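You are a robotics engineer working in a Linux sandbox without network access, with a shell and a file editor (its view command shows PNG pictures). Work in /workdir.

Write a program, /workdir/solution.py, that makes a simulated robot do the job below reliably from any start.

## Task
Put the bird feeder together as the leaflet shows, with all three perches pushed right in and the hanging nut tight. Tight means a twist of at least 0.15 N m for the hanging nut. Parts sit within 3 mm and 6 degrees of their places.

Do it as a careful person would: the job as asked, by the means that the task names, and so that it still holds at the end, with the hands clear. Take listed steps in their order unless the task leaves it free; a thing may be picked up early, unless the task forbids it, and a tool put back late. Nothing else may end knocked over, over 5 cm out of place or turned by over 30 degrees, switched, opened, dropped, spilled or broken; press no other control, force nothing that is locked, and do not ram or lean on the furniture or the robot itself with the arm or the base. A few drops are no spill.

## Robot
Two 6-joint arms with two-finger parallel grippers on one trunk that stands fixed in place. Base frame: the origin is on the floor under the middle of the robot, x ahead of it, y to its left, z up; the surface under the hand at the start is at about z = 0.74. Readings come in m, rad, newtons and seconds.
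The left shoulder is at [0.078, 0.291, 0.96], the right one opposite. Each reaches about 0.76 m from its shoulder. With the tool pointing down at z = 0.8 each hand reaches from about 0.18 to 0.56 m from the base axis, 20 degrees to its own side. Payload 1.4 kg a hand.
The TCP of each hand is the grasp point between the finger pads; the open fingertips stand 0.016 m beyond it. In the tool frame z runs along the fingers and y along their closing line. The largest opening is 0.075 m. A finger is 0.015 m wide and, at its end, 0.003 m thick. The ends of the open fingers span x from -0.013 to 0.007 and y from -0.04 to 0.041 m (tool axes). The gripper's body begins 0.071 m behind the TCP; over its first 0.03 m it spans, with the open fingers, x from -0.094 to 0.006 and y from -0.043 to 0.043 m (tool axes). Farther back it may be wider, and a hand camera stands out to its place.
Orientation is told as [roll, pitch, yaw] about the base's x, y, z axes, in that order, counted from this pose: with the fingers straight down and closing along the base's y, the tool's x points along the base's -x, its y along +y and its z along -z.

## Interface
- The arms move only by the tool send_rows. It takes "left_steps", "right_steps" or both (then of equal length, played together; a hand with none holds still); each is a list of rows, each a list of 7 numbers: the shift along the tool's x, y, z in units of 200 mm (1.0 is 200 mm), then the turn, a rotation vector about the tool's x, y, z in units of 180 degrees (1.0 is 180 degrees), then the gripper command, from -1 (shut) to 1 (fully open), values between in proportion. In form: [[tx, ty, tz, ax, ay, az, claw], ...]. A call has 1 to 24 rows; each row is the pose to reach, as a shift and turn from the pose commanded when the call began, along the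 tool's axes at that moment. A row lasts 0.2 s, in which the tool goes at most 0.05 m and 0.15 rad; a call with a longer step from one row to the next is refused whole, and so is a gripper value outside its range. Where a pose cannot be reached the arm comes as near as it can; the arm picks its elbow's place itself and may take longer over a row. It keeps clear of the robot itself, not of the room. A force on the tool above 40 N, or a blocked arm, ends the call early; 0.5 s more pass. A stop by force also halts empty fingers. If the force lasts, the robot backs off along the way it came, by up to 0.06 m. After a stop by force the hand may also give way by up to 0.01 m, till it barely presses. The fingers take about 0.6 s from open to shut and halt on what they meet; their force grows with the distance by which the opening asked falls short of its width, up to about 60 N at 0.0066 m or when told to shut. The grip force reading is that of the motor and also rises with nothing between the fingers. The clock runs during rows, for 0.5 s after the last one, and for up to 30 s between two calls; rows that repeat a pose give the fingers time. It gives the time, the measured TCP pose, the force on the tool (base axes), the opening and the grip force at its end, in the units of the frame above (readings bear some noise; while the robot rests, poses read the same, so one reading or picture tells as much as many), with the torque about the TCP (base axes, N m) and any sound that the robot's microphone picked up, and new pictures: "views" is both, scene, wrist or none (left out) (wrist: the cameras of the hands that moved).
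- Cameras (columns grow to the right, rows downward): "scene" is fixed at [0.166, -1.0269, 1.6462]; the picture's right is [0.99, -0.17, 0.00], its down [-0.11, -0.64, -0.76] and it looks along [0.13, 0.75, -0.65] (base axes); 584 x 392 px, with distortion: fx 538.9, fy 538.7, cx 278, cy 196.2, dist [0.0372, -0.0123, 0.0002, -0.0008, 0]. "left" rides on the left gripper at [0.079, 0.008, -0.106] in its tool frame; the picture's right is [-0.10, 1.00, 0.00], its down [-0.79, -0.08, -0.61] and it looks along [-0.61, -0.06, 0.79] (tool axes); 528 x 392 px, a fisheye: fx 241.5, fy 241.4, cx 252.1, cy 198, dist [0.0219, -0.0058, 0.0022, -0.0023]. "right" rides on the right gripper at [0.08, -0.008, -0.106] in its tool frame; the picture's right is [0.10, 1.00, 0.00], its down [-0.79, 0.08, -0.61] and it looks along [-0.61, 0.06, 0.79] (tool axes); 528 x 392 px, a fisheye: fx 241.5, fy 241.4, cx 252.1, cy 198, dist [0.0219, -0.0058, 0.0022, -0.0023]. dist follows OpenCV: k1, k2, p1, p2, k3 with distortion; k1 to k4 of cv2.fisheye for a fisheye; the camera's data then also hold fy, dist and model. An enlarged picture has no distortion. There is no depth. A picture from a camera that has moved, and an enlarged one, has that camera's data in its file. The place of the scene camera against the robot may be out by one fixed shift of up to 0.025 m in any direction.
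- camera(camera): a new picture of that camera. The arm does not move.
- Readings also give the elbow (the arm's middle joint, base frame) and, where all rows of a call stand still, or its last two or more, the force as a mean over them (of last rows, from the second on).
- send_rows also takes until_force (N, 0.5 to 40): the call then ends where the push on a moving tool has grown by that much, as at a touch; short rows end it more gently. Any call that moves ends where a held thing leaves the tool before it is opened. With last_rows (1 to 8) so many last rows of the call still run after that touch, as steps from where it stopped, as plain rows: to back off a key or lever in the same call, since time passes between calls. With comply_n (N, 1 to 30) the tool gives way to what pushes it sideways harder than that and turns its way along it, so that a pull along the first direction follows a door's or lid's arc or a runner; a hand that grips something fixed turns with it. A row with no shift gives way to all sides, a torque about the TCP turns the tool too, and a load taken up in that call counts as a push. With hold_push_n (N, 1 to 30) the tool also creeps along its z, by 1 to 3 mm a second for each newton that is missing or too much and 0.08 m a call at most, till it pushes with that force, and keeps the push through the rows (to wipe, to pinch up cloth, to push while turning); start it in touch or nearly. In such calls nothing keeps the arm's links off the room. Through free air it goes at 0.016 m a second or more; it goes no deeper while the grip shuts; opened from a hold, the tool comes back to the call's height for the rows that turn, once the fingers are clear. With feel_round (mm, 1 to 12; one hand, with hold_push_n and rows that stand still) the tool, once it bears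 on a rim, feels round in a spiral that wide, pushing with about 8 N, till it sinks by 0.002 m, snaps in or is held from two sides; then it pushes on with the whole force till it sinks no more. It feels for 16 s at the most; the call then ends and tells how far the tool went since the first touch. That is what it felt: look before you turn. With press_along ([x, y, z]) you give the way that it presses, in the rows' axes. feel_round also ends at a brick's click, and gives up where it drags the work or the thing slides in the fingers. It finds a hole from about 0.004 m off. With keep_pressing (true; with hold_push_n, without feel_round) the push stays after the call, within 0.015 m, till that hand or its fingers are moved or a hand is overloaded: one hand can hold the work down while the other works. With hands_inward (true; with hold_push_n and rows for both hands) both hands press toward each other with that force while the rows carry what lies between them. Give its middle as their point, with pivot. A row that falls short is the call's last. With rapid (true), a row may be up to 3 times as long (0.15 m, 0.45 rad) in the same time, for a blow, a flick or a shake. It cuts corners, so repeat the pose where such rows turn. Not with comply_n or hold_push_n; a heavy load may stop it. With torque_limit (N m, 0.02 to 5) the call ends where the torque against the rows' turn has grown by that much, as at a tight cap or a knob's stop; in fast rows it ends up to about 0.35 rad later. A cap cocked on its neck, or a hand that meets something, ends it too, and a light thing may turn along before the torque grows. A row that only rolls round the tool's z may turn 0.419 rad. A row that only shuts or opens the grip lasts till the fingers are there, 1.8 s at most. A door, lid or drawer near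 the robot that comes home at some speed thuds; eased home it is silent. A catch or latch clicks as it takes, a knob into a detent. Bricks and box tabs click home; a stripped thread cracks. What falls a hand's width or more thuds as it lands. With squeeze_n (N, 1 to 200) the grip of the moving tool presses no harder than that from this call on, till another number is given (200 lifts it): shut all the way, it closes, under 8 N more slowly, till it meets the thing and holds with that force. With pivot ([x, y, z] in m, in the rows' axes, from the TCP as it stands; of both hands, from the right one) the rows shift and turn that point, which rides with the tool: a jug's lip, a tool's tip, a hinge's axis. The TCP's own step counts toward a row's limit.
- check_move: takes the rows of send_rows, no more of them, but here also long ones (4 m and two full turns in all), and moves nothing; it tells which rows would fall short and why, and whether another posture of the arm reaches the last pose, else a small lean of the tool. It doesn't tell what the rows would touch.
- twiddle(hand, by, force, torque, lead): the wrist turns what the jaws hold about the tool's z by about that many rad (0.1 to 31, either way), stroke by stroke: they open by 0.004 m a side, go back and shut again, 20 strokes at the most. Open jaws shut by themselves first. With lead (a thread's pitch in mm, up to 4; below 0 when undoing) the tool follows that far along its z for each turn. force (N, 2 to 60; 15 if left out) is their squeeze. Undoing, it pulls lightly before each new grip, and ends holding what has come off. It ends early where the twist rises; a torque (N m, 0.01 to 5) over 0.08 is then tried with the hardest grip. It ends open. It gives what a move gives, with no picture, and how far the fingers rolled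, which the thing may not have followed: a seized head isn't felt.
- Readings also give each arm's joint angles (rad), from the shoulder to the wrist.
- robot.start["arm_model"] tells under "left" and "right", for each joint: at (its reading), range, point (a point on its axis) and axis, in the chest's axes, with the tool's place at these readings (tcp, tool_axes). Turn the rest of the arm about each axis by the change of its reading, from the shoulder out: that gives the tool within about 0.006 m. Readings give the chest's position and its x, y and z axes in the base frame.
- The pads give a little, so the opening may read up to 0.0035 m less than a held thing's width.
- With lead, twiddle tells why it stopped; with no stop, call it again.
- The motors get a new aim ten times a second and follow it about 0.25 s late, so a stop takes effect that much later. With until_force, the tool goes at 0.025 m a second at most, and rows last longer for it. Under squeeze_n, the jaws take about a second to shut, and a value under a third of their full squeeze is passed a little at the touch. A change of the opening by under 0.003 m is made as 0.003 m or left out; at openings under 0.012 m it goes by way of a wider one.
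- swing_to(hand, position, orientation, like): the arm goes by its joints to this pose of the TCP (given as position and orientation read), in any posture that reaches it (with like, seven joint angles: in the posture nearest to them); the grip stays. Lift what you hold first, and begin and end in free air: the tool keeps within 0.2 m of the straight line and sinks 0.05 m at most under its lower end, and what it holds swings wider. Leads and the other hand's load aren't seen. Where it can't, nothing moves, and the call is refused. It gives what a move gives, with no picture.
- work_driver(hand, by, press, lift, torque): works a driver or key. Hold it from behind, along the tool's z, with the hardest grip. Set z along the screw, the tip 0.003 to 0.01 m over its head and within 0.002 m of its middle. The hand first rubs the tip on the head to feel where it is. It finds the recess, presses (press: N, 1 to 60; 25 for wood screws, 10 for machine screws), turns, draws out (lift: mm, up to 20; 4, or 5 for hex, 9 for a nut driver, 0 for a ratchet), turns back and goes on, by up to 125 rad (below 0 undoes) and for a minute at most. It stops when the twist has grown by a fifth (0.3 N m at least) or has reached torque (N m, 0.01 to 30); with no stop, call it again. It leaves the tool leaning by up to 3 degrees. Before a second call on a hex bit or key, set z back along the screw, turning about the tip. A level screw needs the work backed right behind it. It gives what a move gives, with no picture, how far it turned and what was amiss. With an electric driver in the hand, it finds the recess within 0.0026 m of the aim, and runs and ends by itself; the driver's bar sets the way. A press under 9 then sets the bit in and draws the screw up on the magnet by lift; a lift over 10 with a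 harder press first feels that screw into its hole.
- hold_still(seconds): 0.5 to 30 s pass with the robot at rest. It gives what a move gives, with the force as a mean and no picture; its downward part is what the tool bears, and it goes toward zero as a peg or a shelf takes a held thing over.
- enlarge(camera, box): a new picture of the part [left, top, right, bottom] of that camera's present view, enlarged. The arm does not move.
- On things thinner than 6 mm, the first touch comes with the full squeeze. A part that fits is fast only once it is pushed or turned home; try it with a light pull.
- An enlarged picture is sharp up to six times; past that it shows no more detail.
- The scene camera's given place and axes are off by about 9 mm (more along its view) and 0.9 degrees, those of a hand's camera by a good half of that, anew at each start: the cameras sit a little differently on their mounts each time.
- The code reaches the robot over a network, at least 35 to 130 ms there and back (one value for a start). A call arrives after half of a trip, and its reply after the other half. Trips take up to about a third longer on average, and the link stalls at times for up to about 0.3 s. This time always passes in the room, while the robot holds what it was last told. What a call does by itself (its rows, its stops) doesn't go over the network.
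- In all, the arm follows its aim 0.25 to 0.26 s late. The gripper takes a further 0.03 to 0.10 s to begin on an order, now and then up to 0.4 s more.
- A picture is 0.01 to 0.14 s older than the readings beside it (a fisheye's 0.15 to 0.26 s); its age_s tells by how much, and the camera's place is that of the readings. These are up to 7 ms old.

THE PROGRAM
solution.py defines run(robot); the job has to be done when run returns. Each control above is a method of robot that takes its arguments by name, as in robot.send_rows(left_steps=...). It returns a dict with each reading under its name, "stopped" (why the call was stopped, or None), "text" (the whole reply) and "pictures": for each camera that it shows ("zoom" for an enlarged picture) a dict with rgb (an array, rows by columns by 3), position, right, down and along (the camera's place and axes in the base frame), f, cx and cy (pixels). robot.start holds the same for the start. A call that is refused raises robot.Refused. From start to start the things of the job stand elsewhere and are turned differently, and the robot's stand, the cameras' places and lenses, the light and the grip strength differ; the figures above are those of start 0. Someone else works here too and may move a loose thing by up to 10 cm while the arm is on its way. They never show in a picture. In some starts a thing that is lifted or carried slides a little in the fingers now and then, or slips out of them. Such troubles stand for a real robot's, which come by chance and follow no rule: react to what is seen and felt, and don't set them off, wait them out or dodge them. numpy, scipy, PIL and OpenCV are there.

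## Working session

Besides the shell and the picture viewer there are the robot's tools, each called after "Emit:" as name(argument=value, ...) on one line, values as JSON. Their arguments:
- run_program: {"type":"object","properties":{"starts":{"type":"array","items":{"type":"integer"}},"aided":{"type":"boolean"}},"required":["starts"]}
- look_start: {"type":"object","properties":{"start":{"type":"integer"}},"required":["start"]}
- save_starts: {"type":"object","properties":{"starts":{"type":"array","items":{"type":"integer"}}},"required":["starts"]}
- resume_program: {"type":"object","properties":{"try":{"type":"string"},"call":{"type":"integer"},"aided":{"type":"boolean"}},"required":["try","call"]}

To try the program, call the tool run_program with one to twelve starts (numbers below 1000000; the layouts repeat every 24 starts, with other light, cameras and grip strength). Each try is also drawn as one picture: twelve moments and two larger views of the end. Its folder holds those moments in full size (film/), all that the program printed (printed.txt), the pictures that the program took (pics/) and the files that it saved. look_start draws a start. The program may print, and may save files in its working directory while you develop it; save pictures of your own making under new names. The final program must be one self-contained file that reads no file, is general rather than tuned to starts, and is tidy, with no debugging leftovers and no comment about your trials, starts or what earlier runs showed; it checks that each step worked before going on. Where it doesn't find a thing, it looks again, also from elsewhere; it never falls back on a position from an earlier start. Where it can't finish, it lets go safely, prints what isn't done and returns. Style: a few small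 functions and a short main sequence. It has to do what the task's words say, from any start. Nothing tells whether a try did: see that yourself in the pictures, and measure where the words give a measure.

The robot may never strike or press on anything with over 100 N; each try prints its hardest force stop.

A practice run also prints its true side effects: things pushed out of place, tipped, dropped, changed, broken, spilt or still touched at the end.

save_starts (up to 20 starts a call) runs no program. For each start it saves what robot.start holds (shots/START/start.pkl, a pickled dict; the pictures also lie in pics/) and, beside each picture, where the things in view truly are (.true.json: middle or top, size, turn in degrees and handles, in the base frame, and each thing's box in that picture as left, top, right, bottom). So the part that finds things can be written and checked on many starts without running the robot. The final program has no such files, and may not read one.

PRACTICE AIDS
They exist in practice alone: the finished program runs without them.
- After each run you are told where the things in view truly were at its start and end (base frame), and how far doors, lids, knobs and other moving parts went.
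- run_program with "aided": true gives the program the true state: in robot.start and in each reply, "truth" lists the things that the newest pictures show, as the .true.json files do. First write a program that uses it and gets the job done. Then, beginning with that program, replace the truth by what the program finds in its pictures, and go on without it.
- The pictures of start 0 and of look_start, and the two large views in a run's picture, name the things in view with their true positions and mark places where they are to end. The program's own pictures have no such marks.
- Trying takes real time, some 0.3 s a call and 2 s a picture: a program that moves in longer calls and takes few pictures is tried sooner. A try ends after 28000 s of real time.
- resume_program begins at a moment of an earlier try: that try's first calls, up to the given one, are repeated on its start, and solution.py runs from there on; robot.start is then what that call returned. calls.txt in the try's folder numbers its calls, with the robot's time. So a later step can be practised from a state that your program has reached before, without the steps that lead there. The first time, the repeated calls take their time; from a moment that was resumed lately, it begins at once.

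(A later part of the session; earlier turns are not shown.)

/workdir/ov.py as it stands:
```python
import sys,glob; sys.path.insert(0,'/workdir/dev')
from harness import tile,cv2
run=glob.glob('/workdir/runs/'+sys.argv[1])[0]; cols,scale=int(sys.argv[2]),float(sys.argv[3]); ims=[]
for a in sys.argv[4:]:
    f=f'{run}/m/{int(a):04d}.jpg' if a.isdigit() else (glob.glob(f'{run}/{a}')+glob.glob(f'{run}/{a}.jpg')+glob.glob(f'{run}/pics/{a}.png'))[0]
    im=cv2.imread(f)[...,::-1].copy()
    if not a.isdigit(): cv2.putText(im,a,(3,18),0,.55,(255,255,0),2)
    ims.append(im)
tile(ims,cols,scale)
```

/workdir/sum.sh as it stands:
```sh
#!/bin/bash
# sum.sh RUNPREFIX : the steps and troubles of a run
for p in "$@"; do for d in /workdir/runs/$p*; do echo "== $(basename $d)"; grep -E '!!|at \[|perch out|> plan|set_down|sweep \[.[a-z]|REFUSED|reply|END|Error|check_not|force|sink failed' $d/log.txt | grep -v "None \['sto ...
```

```bash
cd /workdir; awk '$1>=715 && $1<=800' runs/081_start65/log.txt | cut -c1-260 | head -120; cat dev/full.py | head -60
```

```text
 716 1276.9 > confirm 
 717 1276.9 see R roof ok agree 0.88 chi 6.6 size 199 [-2.5 -1.9  0.7 -0.   0.3  0.4] 0.3s
 718 1276.9 see R nut ok agree 0.66 chi 12.0 size 195 [1.2 0.4 0.1 0.1 0.  3.7] 0.7s
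 719 1276.9    truth [('dish', 0.0, 0, 0), ('coll', 7.2, 13, 0), ('perc', 71.3, 23, 95), ('perc', 71.7, 23, 95), ('perc', 67.0, 25, 94), ('tube', 1.4, 63, 0), ('roof', 1.0, 139, 0), ('nut', 0.0, 172, 0)]
 719 1276.9 MARK s9 call 719
 722 1284.6 see R dish ok agree 0.74 chi 11.0 size 191 [-0.7 -4.8 -2.2 -0.4  0.1 -0.4] 0.5s
 722 1284.6 > sweep []
 722 1284.6 > push_home 
 725 1292.6 see R dish NO agree 0.52 chi 2.9 size 101 [-2.   0.7 -0.1  0.1  0.2  0.2] 0.3s
 726 1292.6 see R dish NO agree 0.53 chi 0.5 size 101 [-1.9  3.1 -0.7  0.1  0.3 -3.4] 0.4s
 727 1292.6 see R perch ok agree 0.74 chi 5.3 size 179 [ 1.  -0.1 -1.9  1.2  0.5 -1. ] 0.2s
 731 1299.4 > confirm 
 734 1304.0 see R collar ok agree 0.64 chi 2.1 size 188 [-1.1  2.   0.7  0.2 -0.  -0.5] 0.7s
 735 1304.0 see R perch ok agree 0.94 chi 4.2 size 164 [ 1.2 -3.5  0.6  4.   1.6  1. ] 0.3s
 735 1304.0    seat perch [-0.8 -0.4  3.7]
 735 1304.0    perch out 3.7
 735 1304.0 !! trouble: a perch does not go right in
 735 1304.0    at [('attempt', 2020), ('do_step', 2011), ('fit_perch', 1816), ('push_home', 1852)]
 737 1308.3 see R dish ok agree 0.73 chi 7.3 size 195 [-1.5 -4.  -1.6 -0.3  0.2  0. ] 0.4s
 737 1308.3 > sweep []
 737 1308.3 > push_home 
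 740 1313.9 see R dish ok agree 0.58 chi 5.1 size 200 [-2.   0.8 -0.7 -0.2  0.4  0. ] 0.5s
 741 1313.9 see R perch ok agree 0.97 chi 1.5 size 200 [-0.2  0.4 -0.3  0.2  0.   0.7] 0.2s
 744 1319.3 > confirm 
 747 1324.8 see R collar ok agree 0.62 chi 0.7 size 193 [ 0.4  0.6  0.8  0.1 -0.1 -0.3] 0.5s
 748 1324.8 see R perch ok agree 0.96 chi 2.1 size 169 [ 1.  -2.3  0.6  3.2  1.3  0.1] 0.2s
 748 1324.8    seat perch [-0.8 -0.   2.6]
 748 1324.8    perch out 2.6
 748 1324.8 !! trouble: a perch does not go right in
 748 1324.8    at [('attempt', 2020), ('do_step', 2011), ('fit_perch', 1816), ('push_home', 1852)]
 750 1328.6 see R dish ok agree 0.74 chi 5.5 size 191 [-0.9 -3.3 -1.6 -0.3  0.1  0. ] 0.4s
 750 1328.6 > sweep []
 750 1328.6 > push_home 
 753 1334.3 see R dish ok agree 0.57 chi 4.7 size 200 [-1.5  1.  -0.8 -0.2  0.3  0. ] 0.4s
 754 1334.3 see R perch ok agree 0.97 chi 1.6 size 200 [-0.2  0.5 -0.4  0.2  0.1  0.7] 0.3s
 757 1339.7 > confirm 
 760 1345.7 see R collar ok agree 0.60 chi 0.4 size 193 [ 0.4  0.5  0.3  0.1  0.  -0.2] 0.8s
 761 1345.7 see R perch ok agree 0.92 chi 1.2 size 169 [ 0.7 -0.3  0.6  2.6  1.  -1.5] 0.3s
 761 1345.7    seat perch [-0.7  0.4  0.5]
 761 1345.7    perch out 0.5
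 762 1345.7    truth [('dish', 0.0, 0, 0), ('coll', 7.2, 13, 0), ('perc', 67.4, 26, 93), ('perc', 71.7, 23, 95), ('perc', 67.0, 25, 94), ('tube', 1.4, 63, 0), ('roof', 1.0, 139, 0), ('nut', 0.0, 172, 0)]
 762 1345.7 MARK s10 call 762
 764 1350.1 see R dish ok agree 0.74 chi 4.2 size 191 [-0.9 -2.9 -1.3 -0.2  0.1  0. ] 0.4s
 764 1350.1 > sweep []
 764 1350.1 > push_home 
 768 1360.0 see R dish ok agree 0.81 chi 11.5 size 200 [-1.2  3.5  0.6  0.3 -0.1  0.3] 0.4s
 769 1360.0 see R perch ok agree 0.83 chi 0.2 size 188 [-0.2 -0.   0.2  0.   0.1  0.2] 0.3s
 772 1364.8 > confirm 
 777 1376.9 see R collar ok agree 0.64 chi 0.4 size 200 [ 0.5 -0.4  0.1  0.1  0.  -0.4] 0.7s
 778 1376.9 see R perch ok agree 0.99 chi 4.3 size 161 [-3.7  0.   0.9 -0.5 -3.6  0.9] 0.2s
 778 1376.9    seat perch [-0.6  0.1  3.6]
 778 1376.9    perch out 3.6
 778 1376.9 !! trouble: a perch does not go right in
 778 1376.9    at [('attempt', 2020), ('do_step', 2011), ('fit_perch', 1816), ('push_home', 1852)]
 780 1381.2 see R dish ok agree 0.76 chi 6.2 size 193 [-0.4 -3.5 -1.7 -0.3  0.1  0. ] 0.4s
 780 1381.2 > sweep []
 780 1381.2 > push_home 
 785 1392.9 see R dish ok agree 0.81 chi 8.3 size 200 [-0.1  2.9  1.   0.2 -0.1  0.3] 0.4s
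 786 1392.9 see R perch ok agree 0.95 chi 2.5 size 200 [-0.7 -0.1  1.  -0.1 -0.4 -0.4] 0.3s
 791 1400.3 > confirm 
 794 1405.8 see R collar ok agree 0.57 chi 2.6 size 186 [ 2.3 -1.1  1.   0.1 -0.1 -0.3] 0.8s
 795 1405.8 see R perch ok agree 0.99 chi 2.9 size 163 [-3.2  0.3  0.9 -0.5 -3.3  1.3] 0.3s
 795 1405.8    seat perch [-0.7 -0.1  3.1]
 795 1405.8    perch out 3.1
 795 1405.8 !! trouble: a perch does not go right in
 795 1405.8    at [('attempt', 2020), ('do_step', 2011), ('fit_perch', 1816), ('push_home', 1852)]
 797 1411.4 see R dish ok agree 0.76 chi 4.2 size 192 [-0.7 -2.5 -1.7 -0.3  0.1  0. ] 0.5s
 797 1411.4 > sweep []
 797 1411.4 > push_home 
import sys; sys.path.insert(0,'/workdir/dev')
from harness import *
import harness
def truth(b):
    if not G.truth: return
    b.robot.camera(camera='scene'); T=G.truth; d=next((t for t in T if t['name']=='feeder dish'),None)
    if d: log('   truth',[(t['name'].split()[-1][:4],round(1e3*float(np.hypot(*np.subtract(t['centre'],d['centre'])[:2])),1),round(1e3*t['foot_top_z'][0]-749),t.get('tilt')) for t in T if np.hypot(*np.subtract(t['centre'],d['centre'])[:2])<.08 and 'board' not in t['name']])
def trace(name,fmt=lambda *a:''):
    f=getattr(F,name)
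    def g(*a,**k):
        log('>',name,fmt(*a)); return f(*a,**k)
    g.__name__=name; setattr(F,name,g)
trace('set_down',lambda a,p,g:'%s %s %s'%(a.side,p.kind.name,np.reshape(g,(-1,4,4))[0,:3,2:].T.round(2).tolist())); trace('grasp',lambda a,p,h:'%s %s'%(a.side,p.kind.name)); trace('enter'); trace('sweep',lambda b,w:[p.kind.name for p in w if not p.known]); trace('let_go'); trace('examine',lambda b,p:p.kind.name); trace('try_place',lambda a,p,x:'%s %s %s'%(a.side,p.kind.name,x) ); trace('pick_up_fallen',lambda b,p:'%s %s %s'%(p.kind.name,p.middle.round(3).tolist(),p.pose[:3,2])); trace('watch_across'); trace('confirm'); trace('push_home'); trace('tighten')
_tg=F.Arm.glide
def tglide(self,goal,*a):
    _tg(self,goal,*a); t=G.track
    if t: d=twist_between(SAME,inv(t.base.pose@t.frame)@t.part.pose)*U; d[:2]=(t.frame[:3,:3]@np.r_[d[:2],0])[[0,2] if abs(t.frame[2,2])<.5 else [0,1]]; log('   sink want %.1f'%(1e3*(inv(t.base.pose@t.frame)@goal@t.part.local)[2,3]),d.round(1),G.reply[self.side+'_force'])
F.Arm.glide=tglide; G.track=None
_sink=F.Track.sink
def sink(self,stop):
    d=twist_between(SAME,inv(self.base.pose@self.frame)@self.part.pose)*U; log('   sink from',d.round(1),'doubt %.2f'%(1e3*doubt_across(self.part,self.base)))
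    G.track=self
    try: r=_sink(self,stop)
    finally: G.track=None
    if not r: log('   sink failed')
    return r
F.Track.sink=sink
_home=F.is_home
def home(a,p,s):
    r=_home(a,p,s); log('   perch out %.1f'%(1e3*norm(p.local[:2,3])-30)); return r
F.is_home=home
_prep=F.prepare
def prep(b,part,plan,*a):
    t=time.time(); r=_prep(b,part,plan,*a); log('> plan',part.kind.name,r[0].side,'%.2f'%plan(0)[0],'%ds'%(time.time()-t)); return r
F.prepare=prep
_send=F.Arm.send
def send(self,aims,loaded,**k):
    r=_send(self,aims,loaded,**k); f=G.reply[self.side+'_force']
    if r or norm(f)>14: log('   force',self.side[0],f,G.reply[self.side+'_wrist_torque'])
    return r
F.Arm.send=send
_grip=F.Arm.grip
def grip(self,gap,*a):
    _grip(self,gap,*a)
    if a: log('   grip',self.side[0],self.gap,G.reply[self.side+'_force'])
F.Arm.grip=grip
def say(*s):
    s=' '.join(map(str,s))
    log('!!',s); print(G.n,s)
    e=sys.exc_info()[2]
    if e: log('   at',[(x.name,x.lineno) for x in traceback.extract_tb(e) if 'feeder' in x.filename])
F.print=say; G.moves=False
_att=F.attempt
def att(action,b,*a):
    if a:
        mark('s%d'%G.step)
        if G.chaos: G.chaos()
    r=_att(action,b,*a); truth(b); return r
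F.attempt=att
def job(b,first,last):
```

```bash
cd /workdir; cat dev/harness.py | cut -c1-260; sed -n 60,120p dev/full.py | cut -c1-260; cat dev/wrapper.py; ls runs/081_start65 | head -30; sed -n 728,732p runs/081_start65/calls.txt | cut -c1-400
```

```text
"dev only: logs, checkpoints"
import sys,os,pickle,io,time,traceback,glob,json
import numpy as np, cv2
import feeder as F
from feeder import *
np.set_printoptions(precision=2,suppress=True,linewidth=220)
KINDS={k.name:k for k in (DISH,CONE,COLLAR,PERCH,TUBE,ROOF,NUT,ROD,TIPS,CRADLES,LUGS)}
class G: n=0; t=0; logf=None; bench=None; truth=None; pic=None; last={}; quiet=False
def log(*a):
    s='%4d %6.1f '%(G.n,G.t)+' '.join(str(x) for x in a)
    if G.logf: G.logf.write(s+'\n'); G.logf.flush()
    elif not G.quiet: print(s)
F.log=log
class Spy:
    def __init__(s,robot): s._r=robot; s.start=robot.start; s.Refused=robot.Refused
    def __getattr__(s,name):
        f=getattr(s._r,name)
        def call(**k):
            t0=time.time()
            try: r=f(**k)
            except s._r.Refused as e:
                log('REFUSED',name,str(e)[:300]); raise
            c=G.cost.setdefault(name,[0,0]); c[0]+=1; c[1]+=round(time.time()-t0,1)
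            G.n+=1; G.t=r.get('time',G.t); G.reply=r
            if r.get('truth'): G.truth=r['truth']
            if r.get('pictures'): G.pic={k:v for k,v in list(r['pictures'].values())[0].items() if k!='rgb'}
            txt=r.get('text','')
            extra=[l for l in txt.split('\n') if l and not l.startswith(('time','left_','right_','chest','truth','stops so far')) and 'joints allow' not in l] if name not in('enlarge','camera') else []
            if G.gaps and name=='send_rows': log('   gaps',[(r[h+'_finger_gap'],r[h+'_gripper_force']) for h in('left','right')])
            if r.get('stopped') or (extra and G.verbose): log('  reply',name,r.get('stopped'),extra)
            return r
        return call
G.cost={}; G.verbose=True; G.gaps=False
class Pk(pickle.Pickler):
    def persistent_id(s,o):
        if isinstance(o,F.Kind): return o.name
        if isinstance(o,Spy) or o is getattr(G.bench,'robot',0): return 'robot'
        if isinstance(o,np.ndarray) and o.ndim==3 and o.size>1e5: return 'none'
class Up(pickle.Unpickler):
    def persistent_load(s,k): return s.robot if k=='robot' else None if k=='none' else KINDS[k]
def dump(o,f):
    with open(f,'wb') as h: Pk(h).dump(o)
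def undump(f,robot=None):
    u=Up(open(f,'rb')); u.robot=robot; o=u.load(); b=o[0] if isinstance(o,tuple) else o
    if not hasattr(b,'calibrated'):
        b.calibrated=b.floor==BOARD; b.dice=np.random.default_rng(0)
        for x in b.belief.bodies: x.strayed=False; x.gripped=0; x.shunned=[]
    for a in b.arms: a.burden=getattr(a,'burden',0); a.force=np.zeros(3)
    return o
def mark(name,*extra):
    dump((G.bench,G.n,extra),f'ck_{name}.pkl'); log('MARK',name,'call',G.n)
def overlay(pic,kind,pose,hiding,pose0=None):
    im=np.clip(pic.rgb,0,255).astype(np.uint8); k=528/len(im); im=cv2.resize(im,(528,528),interpolation=cv2.INTER_CUBIC)
    for P,cols in ((pose0,((0,255,255),)*2),(pose,((255,0,0),(0,0,255)))):
        if P is None: continue
        e=Edges(pic,kind,P,hiding,(7 if P is pose else 14)/k)
        if len(e.points)==0: continue
        for u,o in zip(e.project(P)[0],e.outline): cv2.circle(im,tuple(np.round(((u+.5)*k-.5)*16).astype(int).tolist()),18,cols[0] if o else cols[1],-1,cv2.LINE_AA,4)
    return im
_fit,_measure=F.fit,F.measure
def fit_(picture,kind,pose,prior,doubt,blockers):
    r=_fit(picture,kind,pose,prior,doubt,blockers); G.fits.append(dict(crop=picture,pose=r[0],info=r[1],agree=r[2],prior=prior,doubt=doubt,hiding=blockers,size=picture.size)); return r
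def measure_(arm,part,picture,*a,**k):
    if G.logf: dump((arm.bench,arm.side,arm.belief.bodies.index(part),G.pic,a or tuple(k.values())),f'm/{G.n:04d}.pkl')
    t=time.time(); G.fits=[]; ok=_measure(arm,part,picture,*a,**k); G.last=L=max(G.fits,key=lambda f:f['agree'])
    tw=twist_between(L['prior'],L['pose']); w=both(arm.camera.pose)@tw*np.repeat([1e3,1/DEG],3)
    G.line='%s %s %s agree %.2f chi %.1f size %d'%(arm.side[0].upper(),part.kind.name,'ok' if ok else 'NO',L['agree'],tw@solve(L['doubt'],tw),L['size'])+(' vs %.2f'%min(f['agree'] for f in G.fits))*(len(G.fits)>1)
    log('see',G.line,w.round(1),'%.1fs'%(time.time()-t))
    G.im=overlay(L['crop'],part.kind,L['pose'],L['hiding'],L['prior'])
    cv2.putText(G.im,'%d %s'%(G.n,G.line),(3,18),0,.55,(255,255,0),2)
    if G.logf: cv2.imwrite(f'm/{G.n:04d}.jpg',G.im[...,::-1])
    return ok
F.fit,F.measure=fit_,measure_
U=np.repeat([1e3,1/DEG],3)
def rel(a,c):
    J=both(c.pose).T@a.seen_from(c); return twist_between(SAME,inv(c.pose)@a.pose)*U, np.sqrt(np.diag(J@a.belief.cov@J.T))*U
def report(b):
    for a in b.arms:
        sd=np.sqrt(np.diag(b.belief.cov))
        log(a.side,'base',a.values[:3]*1e3,'off',a.values[3:9]/DEG,'sd',sd[a.errors][3:9]/DEG,'sag',a.values[9:15]/DEG,'cam',twist_between(a.mount,a.camera.local)*np.repeat([1e3,1/DEG],3),'sd',sd[a.camera.errors]*np.repeat([1e3,1/DEG],3))
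    for p in b.parts: log(p.kind.name,p.known,(p.middle*1e3).round(1),'z axis',p.pose[:3,2],'yaw %.1f'%(np.arctan2(p.pose[1,0],p.pose[0,0])/DEG))
    log('board',b.board.round(3).tolist())
def begin(robot,ck=None):
    os.makedirs('m',exist_ok=True); G.logf=open('log.txt','w'); spy=Spy(robot); G.n=0; G.truth=robot.start.get('truth')
    if ck:
        G.bench,G.n,G.extra=undump(ck,spy); log('resumed',ck)
    else: G.bench=Bench(spy)
    return G.bench
def guarded(f,*a):
    try: f(*a)
    except Exception:
        log(traceback.format_exc()); print(traceback.format_exc()[-700:])
def snap(cam,name,box=None):
    r=G.bench.robot.enlarge(camera=cam,box=box) if box else G.bench.robot.camera(camera=cam)
    cv2.imwrite(name+'.jpg',list(r['pictures'].values())[0]['rgb'][...,::-1])
def scene(P,size,name):
    if not hasattr(G,'sc'): G.sc=G.bench.robot.camera(camera='scene')['pictures']['scene']
    c=G.sc; x=array([c['right'],c['down'],c['along']])@(array(P)-c['position']); u=x[:2]/x[2]*c['f']+[c['cx'],c['cy']]; w=size*c['f']/x[2]/2
    box=[int(max(0,u[0]-w*1.3)),int(max(0,u[1]-w)),int(min(583,u[0]+w*1.3)),int(min(391,u[1]+w))]
    try: snap('scene',name,box)
    except Exception: pass
def load_pic(run,ref):
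    for f in sorted(glob.glob(run+'/pics/*.json')):
        d=json.load(open(f))
        if 'f' in d and all(np.allclose(d[k],ref[k]) for k in ('f','cx','cy','position','age_s')): break
    else: raise KeyError
    d['rgb']=cv2.imread(f[:-4]+'png')[...,::-1].copy(); return Picture(d)
def replay(run,n):
    b,side,i,ref,a=undump(f'{run}/m/{n:04d}.pkl'); arm=getattr(b,side); G.n=n
    if not hasattr(b,'lugs'): b.lugs=Part(b.belief,LUGS,b.dish)
    return b,arm,b.belief.bodies[i],load_pic(run,ref),a
def tile(ims,cols=4,scale=.7,out='/workdir/pics/m.png'):
    ims=[cv2.resize(i,None,fx=scale,fy=scale,interpolation=cv2.INTER_AREA) for i in ims]
    h=max(i.shape[0] for i in ims);w=max(i.shape[1] for i in ims)
    W=np.zeros((h*((len(ims)+cols-1)//cols),w*cols,3),np.uint8)
    for k,i in enumerate(ims): W[k//cols*h:k//cols*h+i.shape[0],k%cols*w:k%cols*w+i.shape[1]]=i
    cv2.imwrite(out,W[...,::-1])
_glide=F.Arm.glide
def glide_(self,goal,*a,**k):
    q0=self.joints; tq=self.joints_for(goal); r=_glide(self,goal,*a,**k)
    if G.moves: log('   glide',self.side[0],'want',((tq-q0)*1e3).round(),'miss',((tq-self.joints)*1e3).round(),'lead',((self.aim-self.joints)*1e3).round(),(twist_between(self.pose,goal)*U).round(1))
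    return r
F.Arm.glide=glide_; G.moves=True
def zoom(arm,P,name,half=44):
    u=arm.lens.pixels(apply(inv(arm.camera.pose),P)); u=np.clip(u,half,arm.lens.size-half-1); snap(arm.side,name,np.r_[u-half,u+half].astype(int).tolist())
def job(b,first,last):
    if first<0: F.attempt(F.survey,b); F.attempt(F.find_parts,b); report(b)
    for G.step,(step,part) in list(enumerate(F.steps(b)))[max(first,0):last]:
        if not F.attempt(F.do_step,b,step,part): say('not done: '+part.kind.name); break
    F.attempt(F.free_hands,b); mark('end')
def main(robot,ck=None,last=None):
    t=time.time(); b=begin(robot,ck and glob.glob('/workdir/runs/%s*/ck_s%d.pkl'%ck)[0]); guarded(job,b,ck[1] if ck else -1,last); log('END %ds'%(time.time()-t),{k:(v[0],int(v[1])) for k,v in G.cost.items()},'cpu %d'%time.process_time())
trace('find_lugs')
_wig=F.Track.wiggle
def wig(self,stop):
    log('   wiggle'); return _wig(self,stop)
F.Track.wiggle=wig
def spoil_collar():
    init=F.Track.__init__
    def f(self,arm,part,*a):
        init(self,arm,part,*a)
        if part.kind is COLLAR: self.frame=self.frame@spin(Z,3*DEG)
    F.Track.__init__=f
_seat=F.check_seat
def seat(a,p,*k):
    r=_seat(a,p,*k); log('   seat',p.kind.name,(r*1e3).round(1)); return r
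F.check_seat=seat
_probe=F.Track.probe
def probe(self,*a):
    log('   probe'); r=_probe(self,*a); log('   probe',r,(self.aside[:3,3]*1e3).round(1)); return r
F.Track.probe=probe
def where(b,part):
    if not G.truth: return
    b.robot.camera(camera='scene'); T=[t for t in G.truth if t['name'].split()[-1]==part.kind.name]
    if T: t=min(T,key=lambda t:norm(t['centre']-part.middle)); log('   TRUE',t['name'],t['centre'],t.get('tilt'),'believed',part.known,part.middle.round(3).tolist(),'tilt %.0f'%(np.arccos(part.pose[2,2].clip(-1,1))/DEG))
G.drop=None; G.chaos=None
_send2=F.Arm.send
def send2(self,aims,loaded,**k):
    j=G.drop(self,aims) if G.drop and self.held else None
    if j is not None and j is not False:
        G.drop=None; j=len(aims)//2 if j is True else j; part=next(p for p in self.held if p.parent is self); gripped=self.gripped; self.gripped=0
        if j: _send2(self,aims[:j],True)
        log('!! injected drop',part.kind.name,'from dish',((part.middle-G.bench.dish.pose[:3,3])*1e3).round())
        self.claw=min(1,2*(self.gap+.006)/OPEN-1); _send2(self,(aims[j:]+aims[-1:]*3)[:3],True); self.claw=-1; self.gripped=gripped
        try: return _send2(self,[self.aim]*4,True)
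        finally: where(G.bench,part)
    return _send2(self,aims,loaded,**k)
F.Arm.send=send2
def near_dish(r,skip=0.0):
    "drops the part once it is within r of the dish's axis and has gone skip further"
    gone=[0.0]
    def f(arm,aims):
        part=next(p for p in arm.held if p.parent is arm)
        if part.kind is DISH or part.picked_at is None: return None
        P=apply(arm.pose_at(array([arm.joints]+list(aims)))@part.local,part.kind.middle[None])[:,0]
        for j in range(1,len(P)):
            if gone[0] or norm((P[j]-G.bench.dish.middle)[:2])<r:
                gone[0]+=1e-6+norm(P[j]-P[j-1])
                if gone[0]>skip: return j
    return f
def chaos(seed,steps=range(8)):
    def arm_it():
        d=np.random.default_rng(seed*100+G.step); G.drop=near_dish(d.uniform(.02,.13),d.choice([0,0,d.uniform(0,.06)])) if G.step in steps else None
    G.chaos=arm_it
_ff=F.follow_feeder
def ff(arm):
import sys; sys.path.insert(0,'/workdir/dev')
import full
def run(robot): full.main(robot)
calls.txt
ck_end.pkl
ck_s0.pkl
ck_s1.pkl
ck_s10.pkl
ck_s11.pkl
ck_s2.pkl
ck_s3.pkl
ck_s4.pkl
ck_s5.pkl
ck_s6.pkl
ck_s7.pkl
ck_s8.pkl
ck_s9.pkl
film
film.png
log.txt
m
pics
printed.txt
solution.py
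728 1295.0 s send_rows
729 1296.0 s send_rows
730 1297.8 s send_rows
731 1299.4 s send_rows
732 1302.2 s send_rows
```

```bash
cd /workdir; N=40 W=150 ./sum.sh 081_start27 081_start36; grep -n -B8 -A6 'lost the nut' runs/081_start27/log.txt | cut -c1-200 | head -70
```

```text
== 081_start27
6  > sweep ['dish']
53  > sweep ['roof', 'collar', 'cone', 'tube', 'perch', 'perch', 'perch', 'nut']
101  > plan cone left 0.37 0s
148  > plan collar left 0.17 0s
204  > plan perch right 0.44 0s
247  perch out 0.9
255  > plan perch left 0.21 0s
294  perch out 0.6
314  > set_down left dish [[0.0, 0.0, 1.0], [0.38, 0.12, 0.75]]
321  reply send_rows None ["left hand out of reach, approached as far as the arm can: row 1 (row 1: the arm can't take that pose from this posture; sh
326  > plan perch right 0.47 153s
361  perch out 0.2
367  > plan tube left 1.00 0s
414  > plan roof right 0.69 0s
476  !! trouble: lost the nut
476  at [('attempt', 2020), ('do_step', 2011), ('stack', 1878), ('prepare', 1706), ('arrange', 1669), ('pick', 1537)]
477  > set_down right nut [[0.78, 0.52, -0.34], [0.56, -0.31, 0.76]]
503  !! trouble: lost the nut
503  at [('attempt', 2020), ('do_step', 2011), ('stack', 1878), ('prepare', 1706), ('arrange', 1669), ('pick', 1537)]
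504  > set_down right nut [[0.73, 0.59, -0.35], [0.56, -0.31, 0.76]]
532  > set_down right nut [[0.08, 0.94, -0.34], [0.31, -0.3, 0.77]]
543  > plan nut right 0.33 58s
654  reply send_rows None ["left hand out of reach, approached as far as the arm can: row 1 (row 1: the arm can't take that pose from this posture; sh
733  reply send_rows stopped in row 19 (left hand): the torque grew by the amount asked; the commanded pose is now the measured one ['stopped in row 1
733  force l [0.8, 0.1, -0.6] [-0.03, -0.04, -0.04]
741  reply send_rows stopped in row 3 (left hand): the torque grew by the amount asked; the commanded pose is now the measured one ['stopped in row 3 
741  force l [1.0, -0.4, 0.2] [-0.01, -0.01, 0.01]
761  perch out 0.2
776  perch out 0.2
793  perch out 0.5
797  END 2249s {'send_rows': (501, 1704), 'enlarge': (254, 279), 'camera': (42, 43)} cpu 202
 797 1292.6    truth [('dish', 0.0, 0, 0), ('cone', 1.4, 13, 0), ('coll', 8.1, 13, 0), ('perc', 67.4, 27, 94), ('perc', 67.1, 27, 93), ('perc', 66.6, 27, 94), ('tube', 0.0, 63, 0), ('roof', 1.0, 139, 0), ('nut', 0.0, 172, 0)]
== 081_start36
6  > sweep ['dish']
55  > sweep ['roof', 'collar', 'cone', 'tube', 'perch', 'perch', 'perch', 'nut']
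130  > set_down right cone [[-0.19, -0.28, 0.94], [0.32, -0.15, 0.76]]
139  > plan cone right 0.41 0s
186  > plan collar left 0.47 0s
217  sink failed
235  > plan perch right 0.25 0s
271  perch out -0.0
294  > set_down left dish [[0.0, 0.0, 1.0], [0.42, 0.11, 0.75]]
302  reply send_rows None ["left hand out of reach, approached as far as the arm can: row 1 (row 1: the arm can't take that pose from this posture; sh
308  > plan perch right 0.28 173s
348  perch out 0.6
356  > plan perch right 0.27 0s
396  perch out 0.3
403  > plan tube right 0.83 0s
446  > plan roof right 0.69 0s
501  !! trouble: lost the nut
501  at [('attempt', 2020), ('do_step', 2011), ('stack', 1878), ('prepare', 1706), ('arrange', 1669), ('pick', 1537)]
502  > set_down right nut [[0.79, -0.51, -0.34], [0.5, -0.4, 0.76]]
525  !! trouble: lost the nut
525  at [('attempt', 2020), ('do_step', 2011), ('stack', 1878), ('prepare', 1706), ('arrange', 1669), ('pick', 1537)]
526  > set_down right nut [[0.85, -0.41, -0.34], [0.5, -0.4, 0.76]]
550  > set_down right nut [[0.22, 0.91, -0.34], [0.24, -0.19, 0.77]]
562  > plan nut right 0.42 66s
601  sink failed
703  reply send_rows None ["left hand out of reach, approached as far as the arm can: row 1 (row 1: the arm can't take that pose from this posture; sh
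750  reply send_rows stopped in row 7 (left hand): the torque grew by the amount asked; the commanded pose is now the measured one ['stopped in row 7 
750  force l [1.4, 1.4, 0.6] [-0.22, 0.02, 0.03]
783  perch out 0.2
799  perch out 0.6
817  perch out 1.1
821  END 2331s {'send_rows': (497, 1733), 'enlarge': (278, 290), 'camera': (46, 45)} cpu 241
 821 1398.2    truth [('dish', 0.0, 0, 0), ('cone', 1.0, 13, 0), ('coll', 7.6, 13, 0), ('perc', 66.8, 26, 93), ('perc', 67.9, 25, 94), ('perc', 67.1, 25, 94), ('tube', 1.0, 63, 0), ('roof', 1.0, 139, 0), ('nut', 0.0, 172, 0)]
336- 461  667.3 see R nut ok agree 0.91 chi 1.7 size 70 [-0.8 -1.5 -0.6 -0.4 -0.2 -0.1] 0.3s
337- 461  667.3 > sweep []
338- 461  667.3 > grasp right nut
339- 464  680.7 see R nut ok agree 0.67 chi 8.8 size 181 [-1.3  0.1 -3.1 -0.5  0.1  0.4] 0.4s
340- 467  683.7 see R nut ok agree 0.63 chi 2.6 size 200 vs 0.63 [-1.1 -2.2 -0.6 -0.4 -0.2 -0.1] 0.8s
341- 472  692.0    grip r 0.025 [2.2, 0.2, -0.3]
342- 475  694.5 see R nut NO agree 0.51 chi 0.7 size 200 [ 1.1  0.6  0.3 -0.9 -0.7  0.7] 0.3s
343- 476  694.5 see R nut NO agree 0.53 chi 0.2 size 178 [ 1.1  0.6  0.3 -1.7 -1.   1.2] 0.4s
344: 476  694.5 !! trouble: lost the nut
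345- 476  694.5    at [('attempt', 2020), ('do_step', 2011), ('stack', 1878), ('prepare', 1706), ('arrange', 1669), ('pick', 1537)]
346- 477  694.5 see L dish ok agree 0.85 chi 0.5 size 200 [-0.5  0.4  0.5  0.  -0.  -0. ] 0.5s
347- 477  694.5 > sweep []
348- 477  694.5 > set_down right nut [[0.78, 0.52, -0.34], [0.56, -0.31, 0.76]]
349- 480  700.1 see R nut NO agree 0.48 chi 0.5 size 200 [ 0.9  0.8  0.3 -0.3  0.5  0.5] 0.4s
350- 481  700.1 see R nut NO agree 0.52 chi 0.1 size 171 [ 0.7  0.7  0.5 -0.2  0.7  0.3] 0.4s
--
354- 492  715.1 see R nut ok agree 0.95 chi 1.5 size 69 [ 0.9 -2.  -0.1 -0.2 -0.3 -0.2] 0.2s
355- 492  715.1 > sweep []
356- 492  715.1 > grasp right nut
357- 495  730.5 see R nut ok agree 0.69 chi 3.8 size 176 [ 0.5  0.9 -2.2 -0.2 -0.1  0.5] 0.6s
358- 497  732.6 see R nut ok agree 0.69 chi 9.3 size 199 [-1.1 -0.2 -2.  -0.   0.   0.1] 0.3s
359- 499  737.4    grip r 0.0246 [-1.4, 1.2, 1.8]
360- 502  740.0 see R nut NO agree 0.42 chi 9.6 size 200 [-0.3 -0.7  0.6  0.4 -7.7  1.9] 0.3s
361- 503  740.0 see R nut NO agree 0.53 chi 3.1 size 178 [ -0.4  -0.8   0.7  -3.7 -10.3   3.6] 0.3s
362: 503  740.0 !! trouble: lost the nut
363- 503  740.0    at [('attempt', 2020), ('do_step', 2011), ('stack', 1878), ('prepare', 1706), ('arrange', 1669), ('pick', 1537)]
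364- 504  740.0 see L dish ok agree 0.84 chi 0.4 size 200 [-0.4  0.3  0.5 -0.  -0.   0. ] 0.4s
365- 504  740.0 > sweep []
366- 504  740.0 > set_down right nut [[0.73, 0.59, -0.35], [0.56, -0.31, 0.76]]
367- 506  742.4 see R nut NO agree 0.46 chi 4.6 size 200 [-0.3 -0.7  0.6  0.4 -7.2  2.3] 0.4s
368- 507  742.4 see R nut ok agree 0.55 chi 1.1 size 171 [-0.3 -0.7  0.6  0.5 -7.1  2. ] 0.4s
```

```bash
cd /workdir; python3 ov.py '081_start27' 4 0.7 464 467 475 476 502 503 506 507; grep -n -B4 'lost the nut' runs/081_start36/log.txt | cut -c1-200 | head -30; cat src/c_vision.py
```

```text
379- 495  790.4 see R nut ok agree 0.63 chi 2.9 size 200 [-0.3  0.  -1.2 -0.1 -0.  -0.1] 0.4s
380- 497  795.1    grip r 0.025 [0.2, -0.2, 2.3]
381- 500  797.7 see R nut NO agree 0.48 chi 1.9 size 200 [-0.1 -0.1  0.9 -0.2  0.4  1.8] 0.3s
382- 501  797.7 see R nut NO agree 0.46 chi 0.3 size 182 [-0.4  0.1  1.1 -0.9  0.9  2.5] 0.3s
383: 501  797.7 !! trouble: lost the nut
--
397- 519  837.6 see R nut ok agree 0.64 chi 1.1 size 200 [-0.4  0.2 -0.6 -0.1 -0.1 -0. ] 0.4s
398- 521  842.3    grip r 0.0245 [0.1, 0.1, 2.0]
399- 524  844.9 see R nut NO agree 0.39 chi 2.2 size 200 [-0.2  0.   0.2 -1.9 -3.1  0.5] 0.3s
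400- 525  844.9 see R nut NO agree 0.40 chi 3.5 size 182 [ 3.6 -1.5 -2.6  4.5  8.   4.2] 0.5s
401: 525  844.9 !! trouble: lost the nut


# ---------------------------------------------------------------- seeing

MIX = np.float32([(1 / 3, -2.5, 1), (1 / 3, 2.5, 1), (1 / 3, 0, -2)])      # from red, green and blue to features


class Picture:
    """A picture with its lens, and the camera's pose as the robot reads it."""

    def __init__(self, data):
        self.rgb, self.bend = data["rgb"], data["dist"] if data.get("model") == "fisheye" else None
        self.focal, self.centre = array([data["f"], data.get("fy", data["f"])]), array([data["cx"], data["cy"]]) - 0.5
        self.size = array(self.rgb.shape[1::-1])
        axes = Rotation.from_matrix(array([data["right"], data["down"], data["along"]]).T)
        self.read_pose = frame(data["position"], axes.as_rotvec())

    def pixels(self, points):
        """Where points in the camera's frame show."""
        if self.bend is None:
            return points[..., :2] / np.maximum(points[..., 2:], 1e-4) * self.focal + self.centre
        angle = np.arctan2(norm(points[..., :2]), points[..., 2])[..., None]
        return unit(points[..., :2]) * angle * np.polyval([*self.bend[::-1], 1], angle ** 2) * self.focal + self.centre

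    def shows(self, points):
        pixels = self.pixels(points)
        return ((pixels > 3) & (pixels < self.size - 4)).all(-1) & (unit(points)[..., 2] > 0.45)


def sample(image, pixels):
    return cv2.remap(image, pixels.astype(np.float32), None, cv2.INTER_LINEAR, borderMode=cv2.BORDER_REPLICATE)


def soften(rgb):
    return cv2.GaussianBlur(rgb.astype(np.float32), (0, 0), 0.8) + 12


def features(rgb):
    """Log brightness and two log colour ratios."""
    return np.log(soften(rgb)) @ MIX


class Crop:
    """The surroundings of a part in a picture, as a camera turned toward the part would see them."""

    def __init__(self, picture, kind, pose, margin):
        sight = apply(pose, kind.middle)
        self.turn = Rotation.align_vectors(Z, unit(sight))[0].as_matrix()
        reach = min(kind.radius / norm(sight), 0.9)
        native = picture.focal[0] / unit(sight)[2]
        self.focal = min(native, (80 if kind.clear else 200) / reach)
        self.size, self.half = reach * self.focal, int(min((reach + margin / norm(sight)) * self.focal, 320))
        rows, columns = np.mgrid[-self.half:self.half + 1, -self.half:self.half + 1] / self.focal
        smooth = cv2.GaussianBlur(picture.rgb.astype(np.float32), (0, 0), 0.4 * native / self.focal - 0.2)
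        self.rgb = sample(smooth, picture.pixels(np.dstack([columns, rows, 1 + 0 * rows]) @ self.turn))
        self.picture, self.soft, self.features = picture, soften(self.rgb), features(self.rgb)

    def pixels(self, points):
        points = points @ self.turn.T
        return points[..., :2] / np.maximum(points[..., 2:], 1e-4) * self.focal + self.half

    def shows(self, points):
        return self.picture.shows(points) & (abs(self.pixels(points) - self.half) < self.half - 2).all(-1)

    def rates(self, pose, points):
        """How the pixels of a part's points move with each twist of the part."""
        points = apply(pose, points)
        rates = np.stack([self.pixels(points + axis * 1e-6) - self.pixels(points) for axis in (X, Y, Z)], -1) / 1e-6
        return np.concatenate([rates, np.cross((points - pose[:3, 3])[:, None], rates)], -1)

    def slopes(self, colour, scale):
        """Per pixel of the shrunk crop: the direction of any edge, and the way in which this colour fades."""
        small = cv2.resize(self.features, None, fx=scale, fy=scale, interpolation=cv2.INTER_AREA)
        gx, gy = (cv2.Sobel(small, -1, *order, scale=1 / 8) for order in ((1, 0), (0, 1)))
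        floor = 0.01 + 0.025 * norm(colour)
        power = (gx ** 2 + gy ** 2).sum(-1) + floor ** 2
        cx, cy = gx @ unit(colour), gy @ unit(colour)
        fade = np.sqrt(cx ** 2 + cy ** 2 + (2 * floor) ** 2)
        maps = [(gx ** 2 - gy ** 2).sum(-1) / power, 2 * (gx * gy).sum(-1) / power, -cx / fade, -cy / fade]
        return cv2.GaussianBlur(np.dstack(maps).astype(np.float32), (0, 0), 0.8)


class Edges:
    """The edges of a part that a crop should show, in the part's frame. Poses are in the camera's frame."""

    def __init__(self, crop, kind, pose, blockers, spacing):
        eye = inv(pose)[:3, 3]
        step = max(norm(eye - kind.middle) / crop.focal * spacing, 0.6 * MM)
        points, tangents, outward, sharp = map(np.concatenate, zip(*[s.edges(eye, step) for s in kind.solids]))
        open_view = kind.clear | (first_hit(kind.solids, SAME, eye, points + outward * 0.12 * MM - eye) > 0.9995)
        points, tangents, sharp = points[open_view], tangents[open_view], sharp[open_view]
        sideways = unit(np.cross(points - eye, tangents))
        free = [np.isinf(first_hit(kind.solids, SAME, eye, points + s * sideways * 0.35 * MM - eye)) for s in (1, -1)]
        side = free[0].astype(int) - free[1]
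        keep = (sharp & kind.colour.any() | (side != 0)) & (points[:, 2] > kind.cut)
        keep &= norm(np.cross(unit(points - eye), tangents)) > 0.15
        rays, whole = apply(pose, points), max(keep.sum(), 1)
        keep &= crop.shows(rays)
        for solids, at in blockers:
            keep &= first_hit(solids, at, np.zeros(3), rays) > 1
        self.crop, self.enough = crop, keep.sum() > max(15, 0.12 * whole)
        self.points, self.outermost = points[keep], side[keep] != 0
        self.outline = self.outermost & kind.colour.any()
        self.tangents = tangents[keep] * np.where(side[keep] < 0, -1, 1)[:, None]

    def project(self, pose):
        """The edges' pixels, and their normals in the crop, outward on the outline."""
        pixels = self.crop.pixels(apply(pose, self.points))
        ahead = unit(self.crop.pixels(apply(pose, self.points + self.tangents * 1e-4)) - pixels)
        return pixels, ahead[:, ::-1] * [-1, 1]

    def template(self, pose):
        """The edges' pixels, and the weights with which a crop's slopes there add up to a score."""
        pixels, normals = self.project(pose)
        nx, ny = normals.T
        weights = np.c_[nx * nx - ny * ny, 2 * nx * ny, normals * self.outline[:, None]]
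        return pixels, (weights / (len(pixels) + self.outline.sum() + 10)).astype(np.float32)

    def match(self, pose, reach, colour):
        """The likeliest step in the crop across each edge: its pixel, the normal, and a weight."""
        pixels, normals = self.project(pose)
        offsets = np.arange(-reach - 2, reach + 2.1, 0.5)
        line = pixels[:, None] + normals[:, None] * offsets[:, None]
        profile = sum(sample(self.crop.soft, line + normals[:, None, ::-1] * [k, -k]) for k in (-1.5, 0, 1.5))
        profile = profile / profile.mean(1, keepdims=True) @ MIX      # a logarithm would draw edges to their dark side
        slope, offsets = (profile[:, 4:] - profile[:, :-4]) / 2, offsets[3:-3]
        fading = -slope @ unit(colour)
        tinted = np.hypot(slope[..., 0] / 2, np.where(fading > 0, fading, fading / 2)) * np.where(fading > 0, 1, 0.6)
        strength = np.where(self.outline[:, None], tinted, norm(slope))
        before, here, after = strength[:, :-2], strength[:, 1:-1], strength[:, 2:]
        score = ((here > before) & (here >= after)) * here / (here + 0.06) * np.exp(-(offsets / reach) ** 2)
        best = np.arange(len(pixels)), score.argmax(1)
        before, here, after = before[best], here[best], after[best]
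        found = offsets[best[1]] + np.clip((after - before) / (4 * here - 2 * (before + after) + 1e-9), -1, 1) / 2
        faint = np.clip(0.05 * norm(colour), 0.01, 0.02)
        return pixels + normals * found[:, None], normals, (score[best] > 0) * here ** 2 / (here ** 2 + faint ** 2)


def scan(crop, kind, poses, doubt, blockers):
    """Slides the edges of each pose over the crop; gives the index of the best, it shifted, and the doubt left."""
    rates, scale = crop.rates(poses[0], kind.middle[None])[0], min(1, 45 / crop.size)
    scatter = rates @ doubt @ rates.T + np.eye(2) * (2 / scale) ** 2
    gain = doubt @ rates.T @ inv(scatter)
    reach = int(min(3 * np.sqrt(scatter.trace()) * scale, 70))
    maps = np.pad(crop.slopes(kind.colour, scale), ((reach, reach + 1), (reach, reach + 1), (0, 0)))
    moves = np.dstack(np.meshgrid(*[np.arange(-reach, reach + 1) / scale] * 2))
    scores = np.tile(-0.004 * (moves @ inv(scatter) * moves).sum(-1), (len(poses), 1, 1))
    for pose, score in zip(poses, scores):
        for pixel, weights in zip(*Edges(crop, kind, pose, blockers, 3 / scale).template(pose)):
            u, v = ((pixel + 0.5) * scale).astype(int)
            score += maps[v:v + 2 * reach + 1, u:u + 2 * reach + 1] @ weights
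    best, v, u = np.unravel_index(scores.argmax(), scores.shape)
    return best, nudge(poses[best], gain @ moves[v, u]), doubt - gain @ rates @ doubt


def sift(crop, kind, pose, doubt, blockers):
    """Tries many poses round this one, keeps to the best of them, and narrows down."""
    dice = np.random.default_rng(0)
    for size in (40, 70, 120):
        scale = min(1, size / crop.size)
        maps, edges = crop.slopes(kind.colour, scale), Edges(crop, kind, pose, blockers, 3 / scale)
        for _ in range(3 * edges.enough):
            twists = dice.multivariate_normal(np.zeros(6), doubt, 250, check_valid="ignore", method="eigh")
            pixels = crop.pixels(apply(nudge(pose, twists), edges.points))
            scores = (sample(maps, (pixels + 0.5) * scale - 0.5) * edges.template(pose)[1]).sum((1, 2))
            elite = twists[np.argsort(-scores)[:20]]
            pose, doubt = nudge(pose, elite.mean(0)), np.cov(elite.T) + 0.2 * doubt
    return pose


def fit(crop, kind, pose, prior, doubt, blockers):
    """Pulls a pose onto the crop's edges, allowing that the outline shows a little swollen or shrunk.
    Gives the pose, the information gained, and the share of edges that agree."""
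    trust, swell = block_diag(inv(doubt), 4), 0.0
    for reach in (5, 4, 3, 2):
        edges = Edges(crop, kind, pose, blockers, 5)
        if not edges.enough:
            return pose, 0 * doubt, 0.0
        found, normals, weights = edges.match(pose, reach, kind.colour)
        for width in np.maximum(reach * array([0.4, 0.25, 0.2, 0.2]), 0.5):
            misses = ((crop.pixels(apply(pose, edges.points)) - found) * normals).sum(1) + swell * edges.outermost
            rates = np.c_[(crop.rates(pose, edges.points) * normals[..., None]).sum(1), edges.outermost]
            pull = rates.T * 0.1 * weights / (width ** 2 + misses ** 2)
            step = -solve(pull @ rates + trust, pull @ misses + trust @ np.r_[twist_between(prior, pose), swell])
            pose, swell = nudge(pose, step[:6]), swell + step[6]
    gained = pull @ rates
    gained -= np.outer(gained[6], gained[6]) / (gained[6, 6] + trust[6, 6])
    return pose, gained[:6, :6], np.average((abs(misses) < 1.2) * weights, weights=0.3 + edges.outline)


GRID = np.dstack(np.meshgrid(np.arange(0.16, 0.78, 0.0025), np.arange(-0.6, 0.6, 0.0025), indexing="ij"))


def from_above(picture, camera, height, blockers, board):
    """The colour at each place of the grid at this height, the board's grey taken off; 9 where it doesn't show."""
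    points = apply(inv(camera), np.dstack([GRID, np.full(GRID.shape[:2], BOARD + height)]))
    coarse = points[1::3, 1::3]
    hidden = np.any([first_hit(*blocker, np.zeros(3), coarse.reshape(-1, 3)) < 2 for blocker in blockers], 0)
    hidden = cv2.dilate(hidden.reshape(coarse.shape[:2]).astype(np.uint8), np.ones((2, 2)))
    shown = picture.shows(points) & (cv2.resize(hidden, GRID.shape[1::-1]) == 0)
    colour = sample(features(picture.rgb), picture.pixels(points))[..., 1:]
    for reach in (0.6, 0.3, 0.15):
        greyish = shown & (norm(colour) < reach) & (abs(GRID - board.mean(0)) < BOARD_SIZE / 2).all(-1)
        colour = colour - (np.median(colour[greyish], 0) if greyish.any() else 0)
    return np.where(shown[..., None], colour, 9)


def surroundings(colour, board):
    """For each place of the grid, the usual colour to its left and right, the way that board and table run."""
    colour = np.where(abs(GRID[..., 1:] - board[:, 1].mean()) < BOARD_SIZE[1] / 2 - 0.06, colour, 9)
    beside = np.sort([np.roll(colour, step, 1) for step in range(-90, 91, 7)], 0)
    return np.take_along_axis(beside, (beside < 9).sum(0, keepdims=True) // 2, 0)[0] * (beside[0] < 9)


def colour_spots(colour, board, kind, mottled):
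    """For each place of the grid, how much it looks like this part with grey round it; on mottled places, any colour."""
    ground = surroundings(colour, board) * (kind is not DISH)
    tint, change = kind.colour[1:] - ground * (0.5 if kind.clear else 1), colour - ground
    strength = np.maximum(norm(tint), 0.5 * norm(kind.colour))
    share = (change * tint).sum(-1) / strength ** 2
    astray = (change * tint[..., ::-1] * [1, -1]).sum(-1) / strength / (0.04 + 0.08 * strength)
    alike = np.exp(-(np.log(np.maximum(share, 1e-3)) / 0.5) ** 2 / 2 - astray ** 2 / 2) * (colour[..., 0] < 9)
    plain = np.where(colour[..., 0] == 9, 0.5, np.where(mottled, 1 - alike, norm(colour) < np.minimum(0.25, 0.6 * strength)))
    inner = min(kind.bulk[0][1], 0.045) / 0.0025
    outer = (kind.bulk[0][1] if kind is DISH else kind.radius) / 0.0025 + 3
    distance = np.hypot(*np.mgrid[-40:41, -40:41])
    ring = (distance > outer) & (distance < outer + 4)
    length = 2.5 if kind is PERCH else 1
    body = cv2.GaussianBlur(alike, (0, 0), 0.6 * inner * length)
    return body * length ** 0.7 * cv2.filter2D(plain, -1, ring / ring.sum()) ** (1 if kind is DISH else 2)
```

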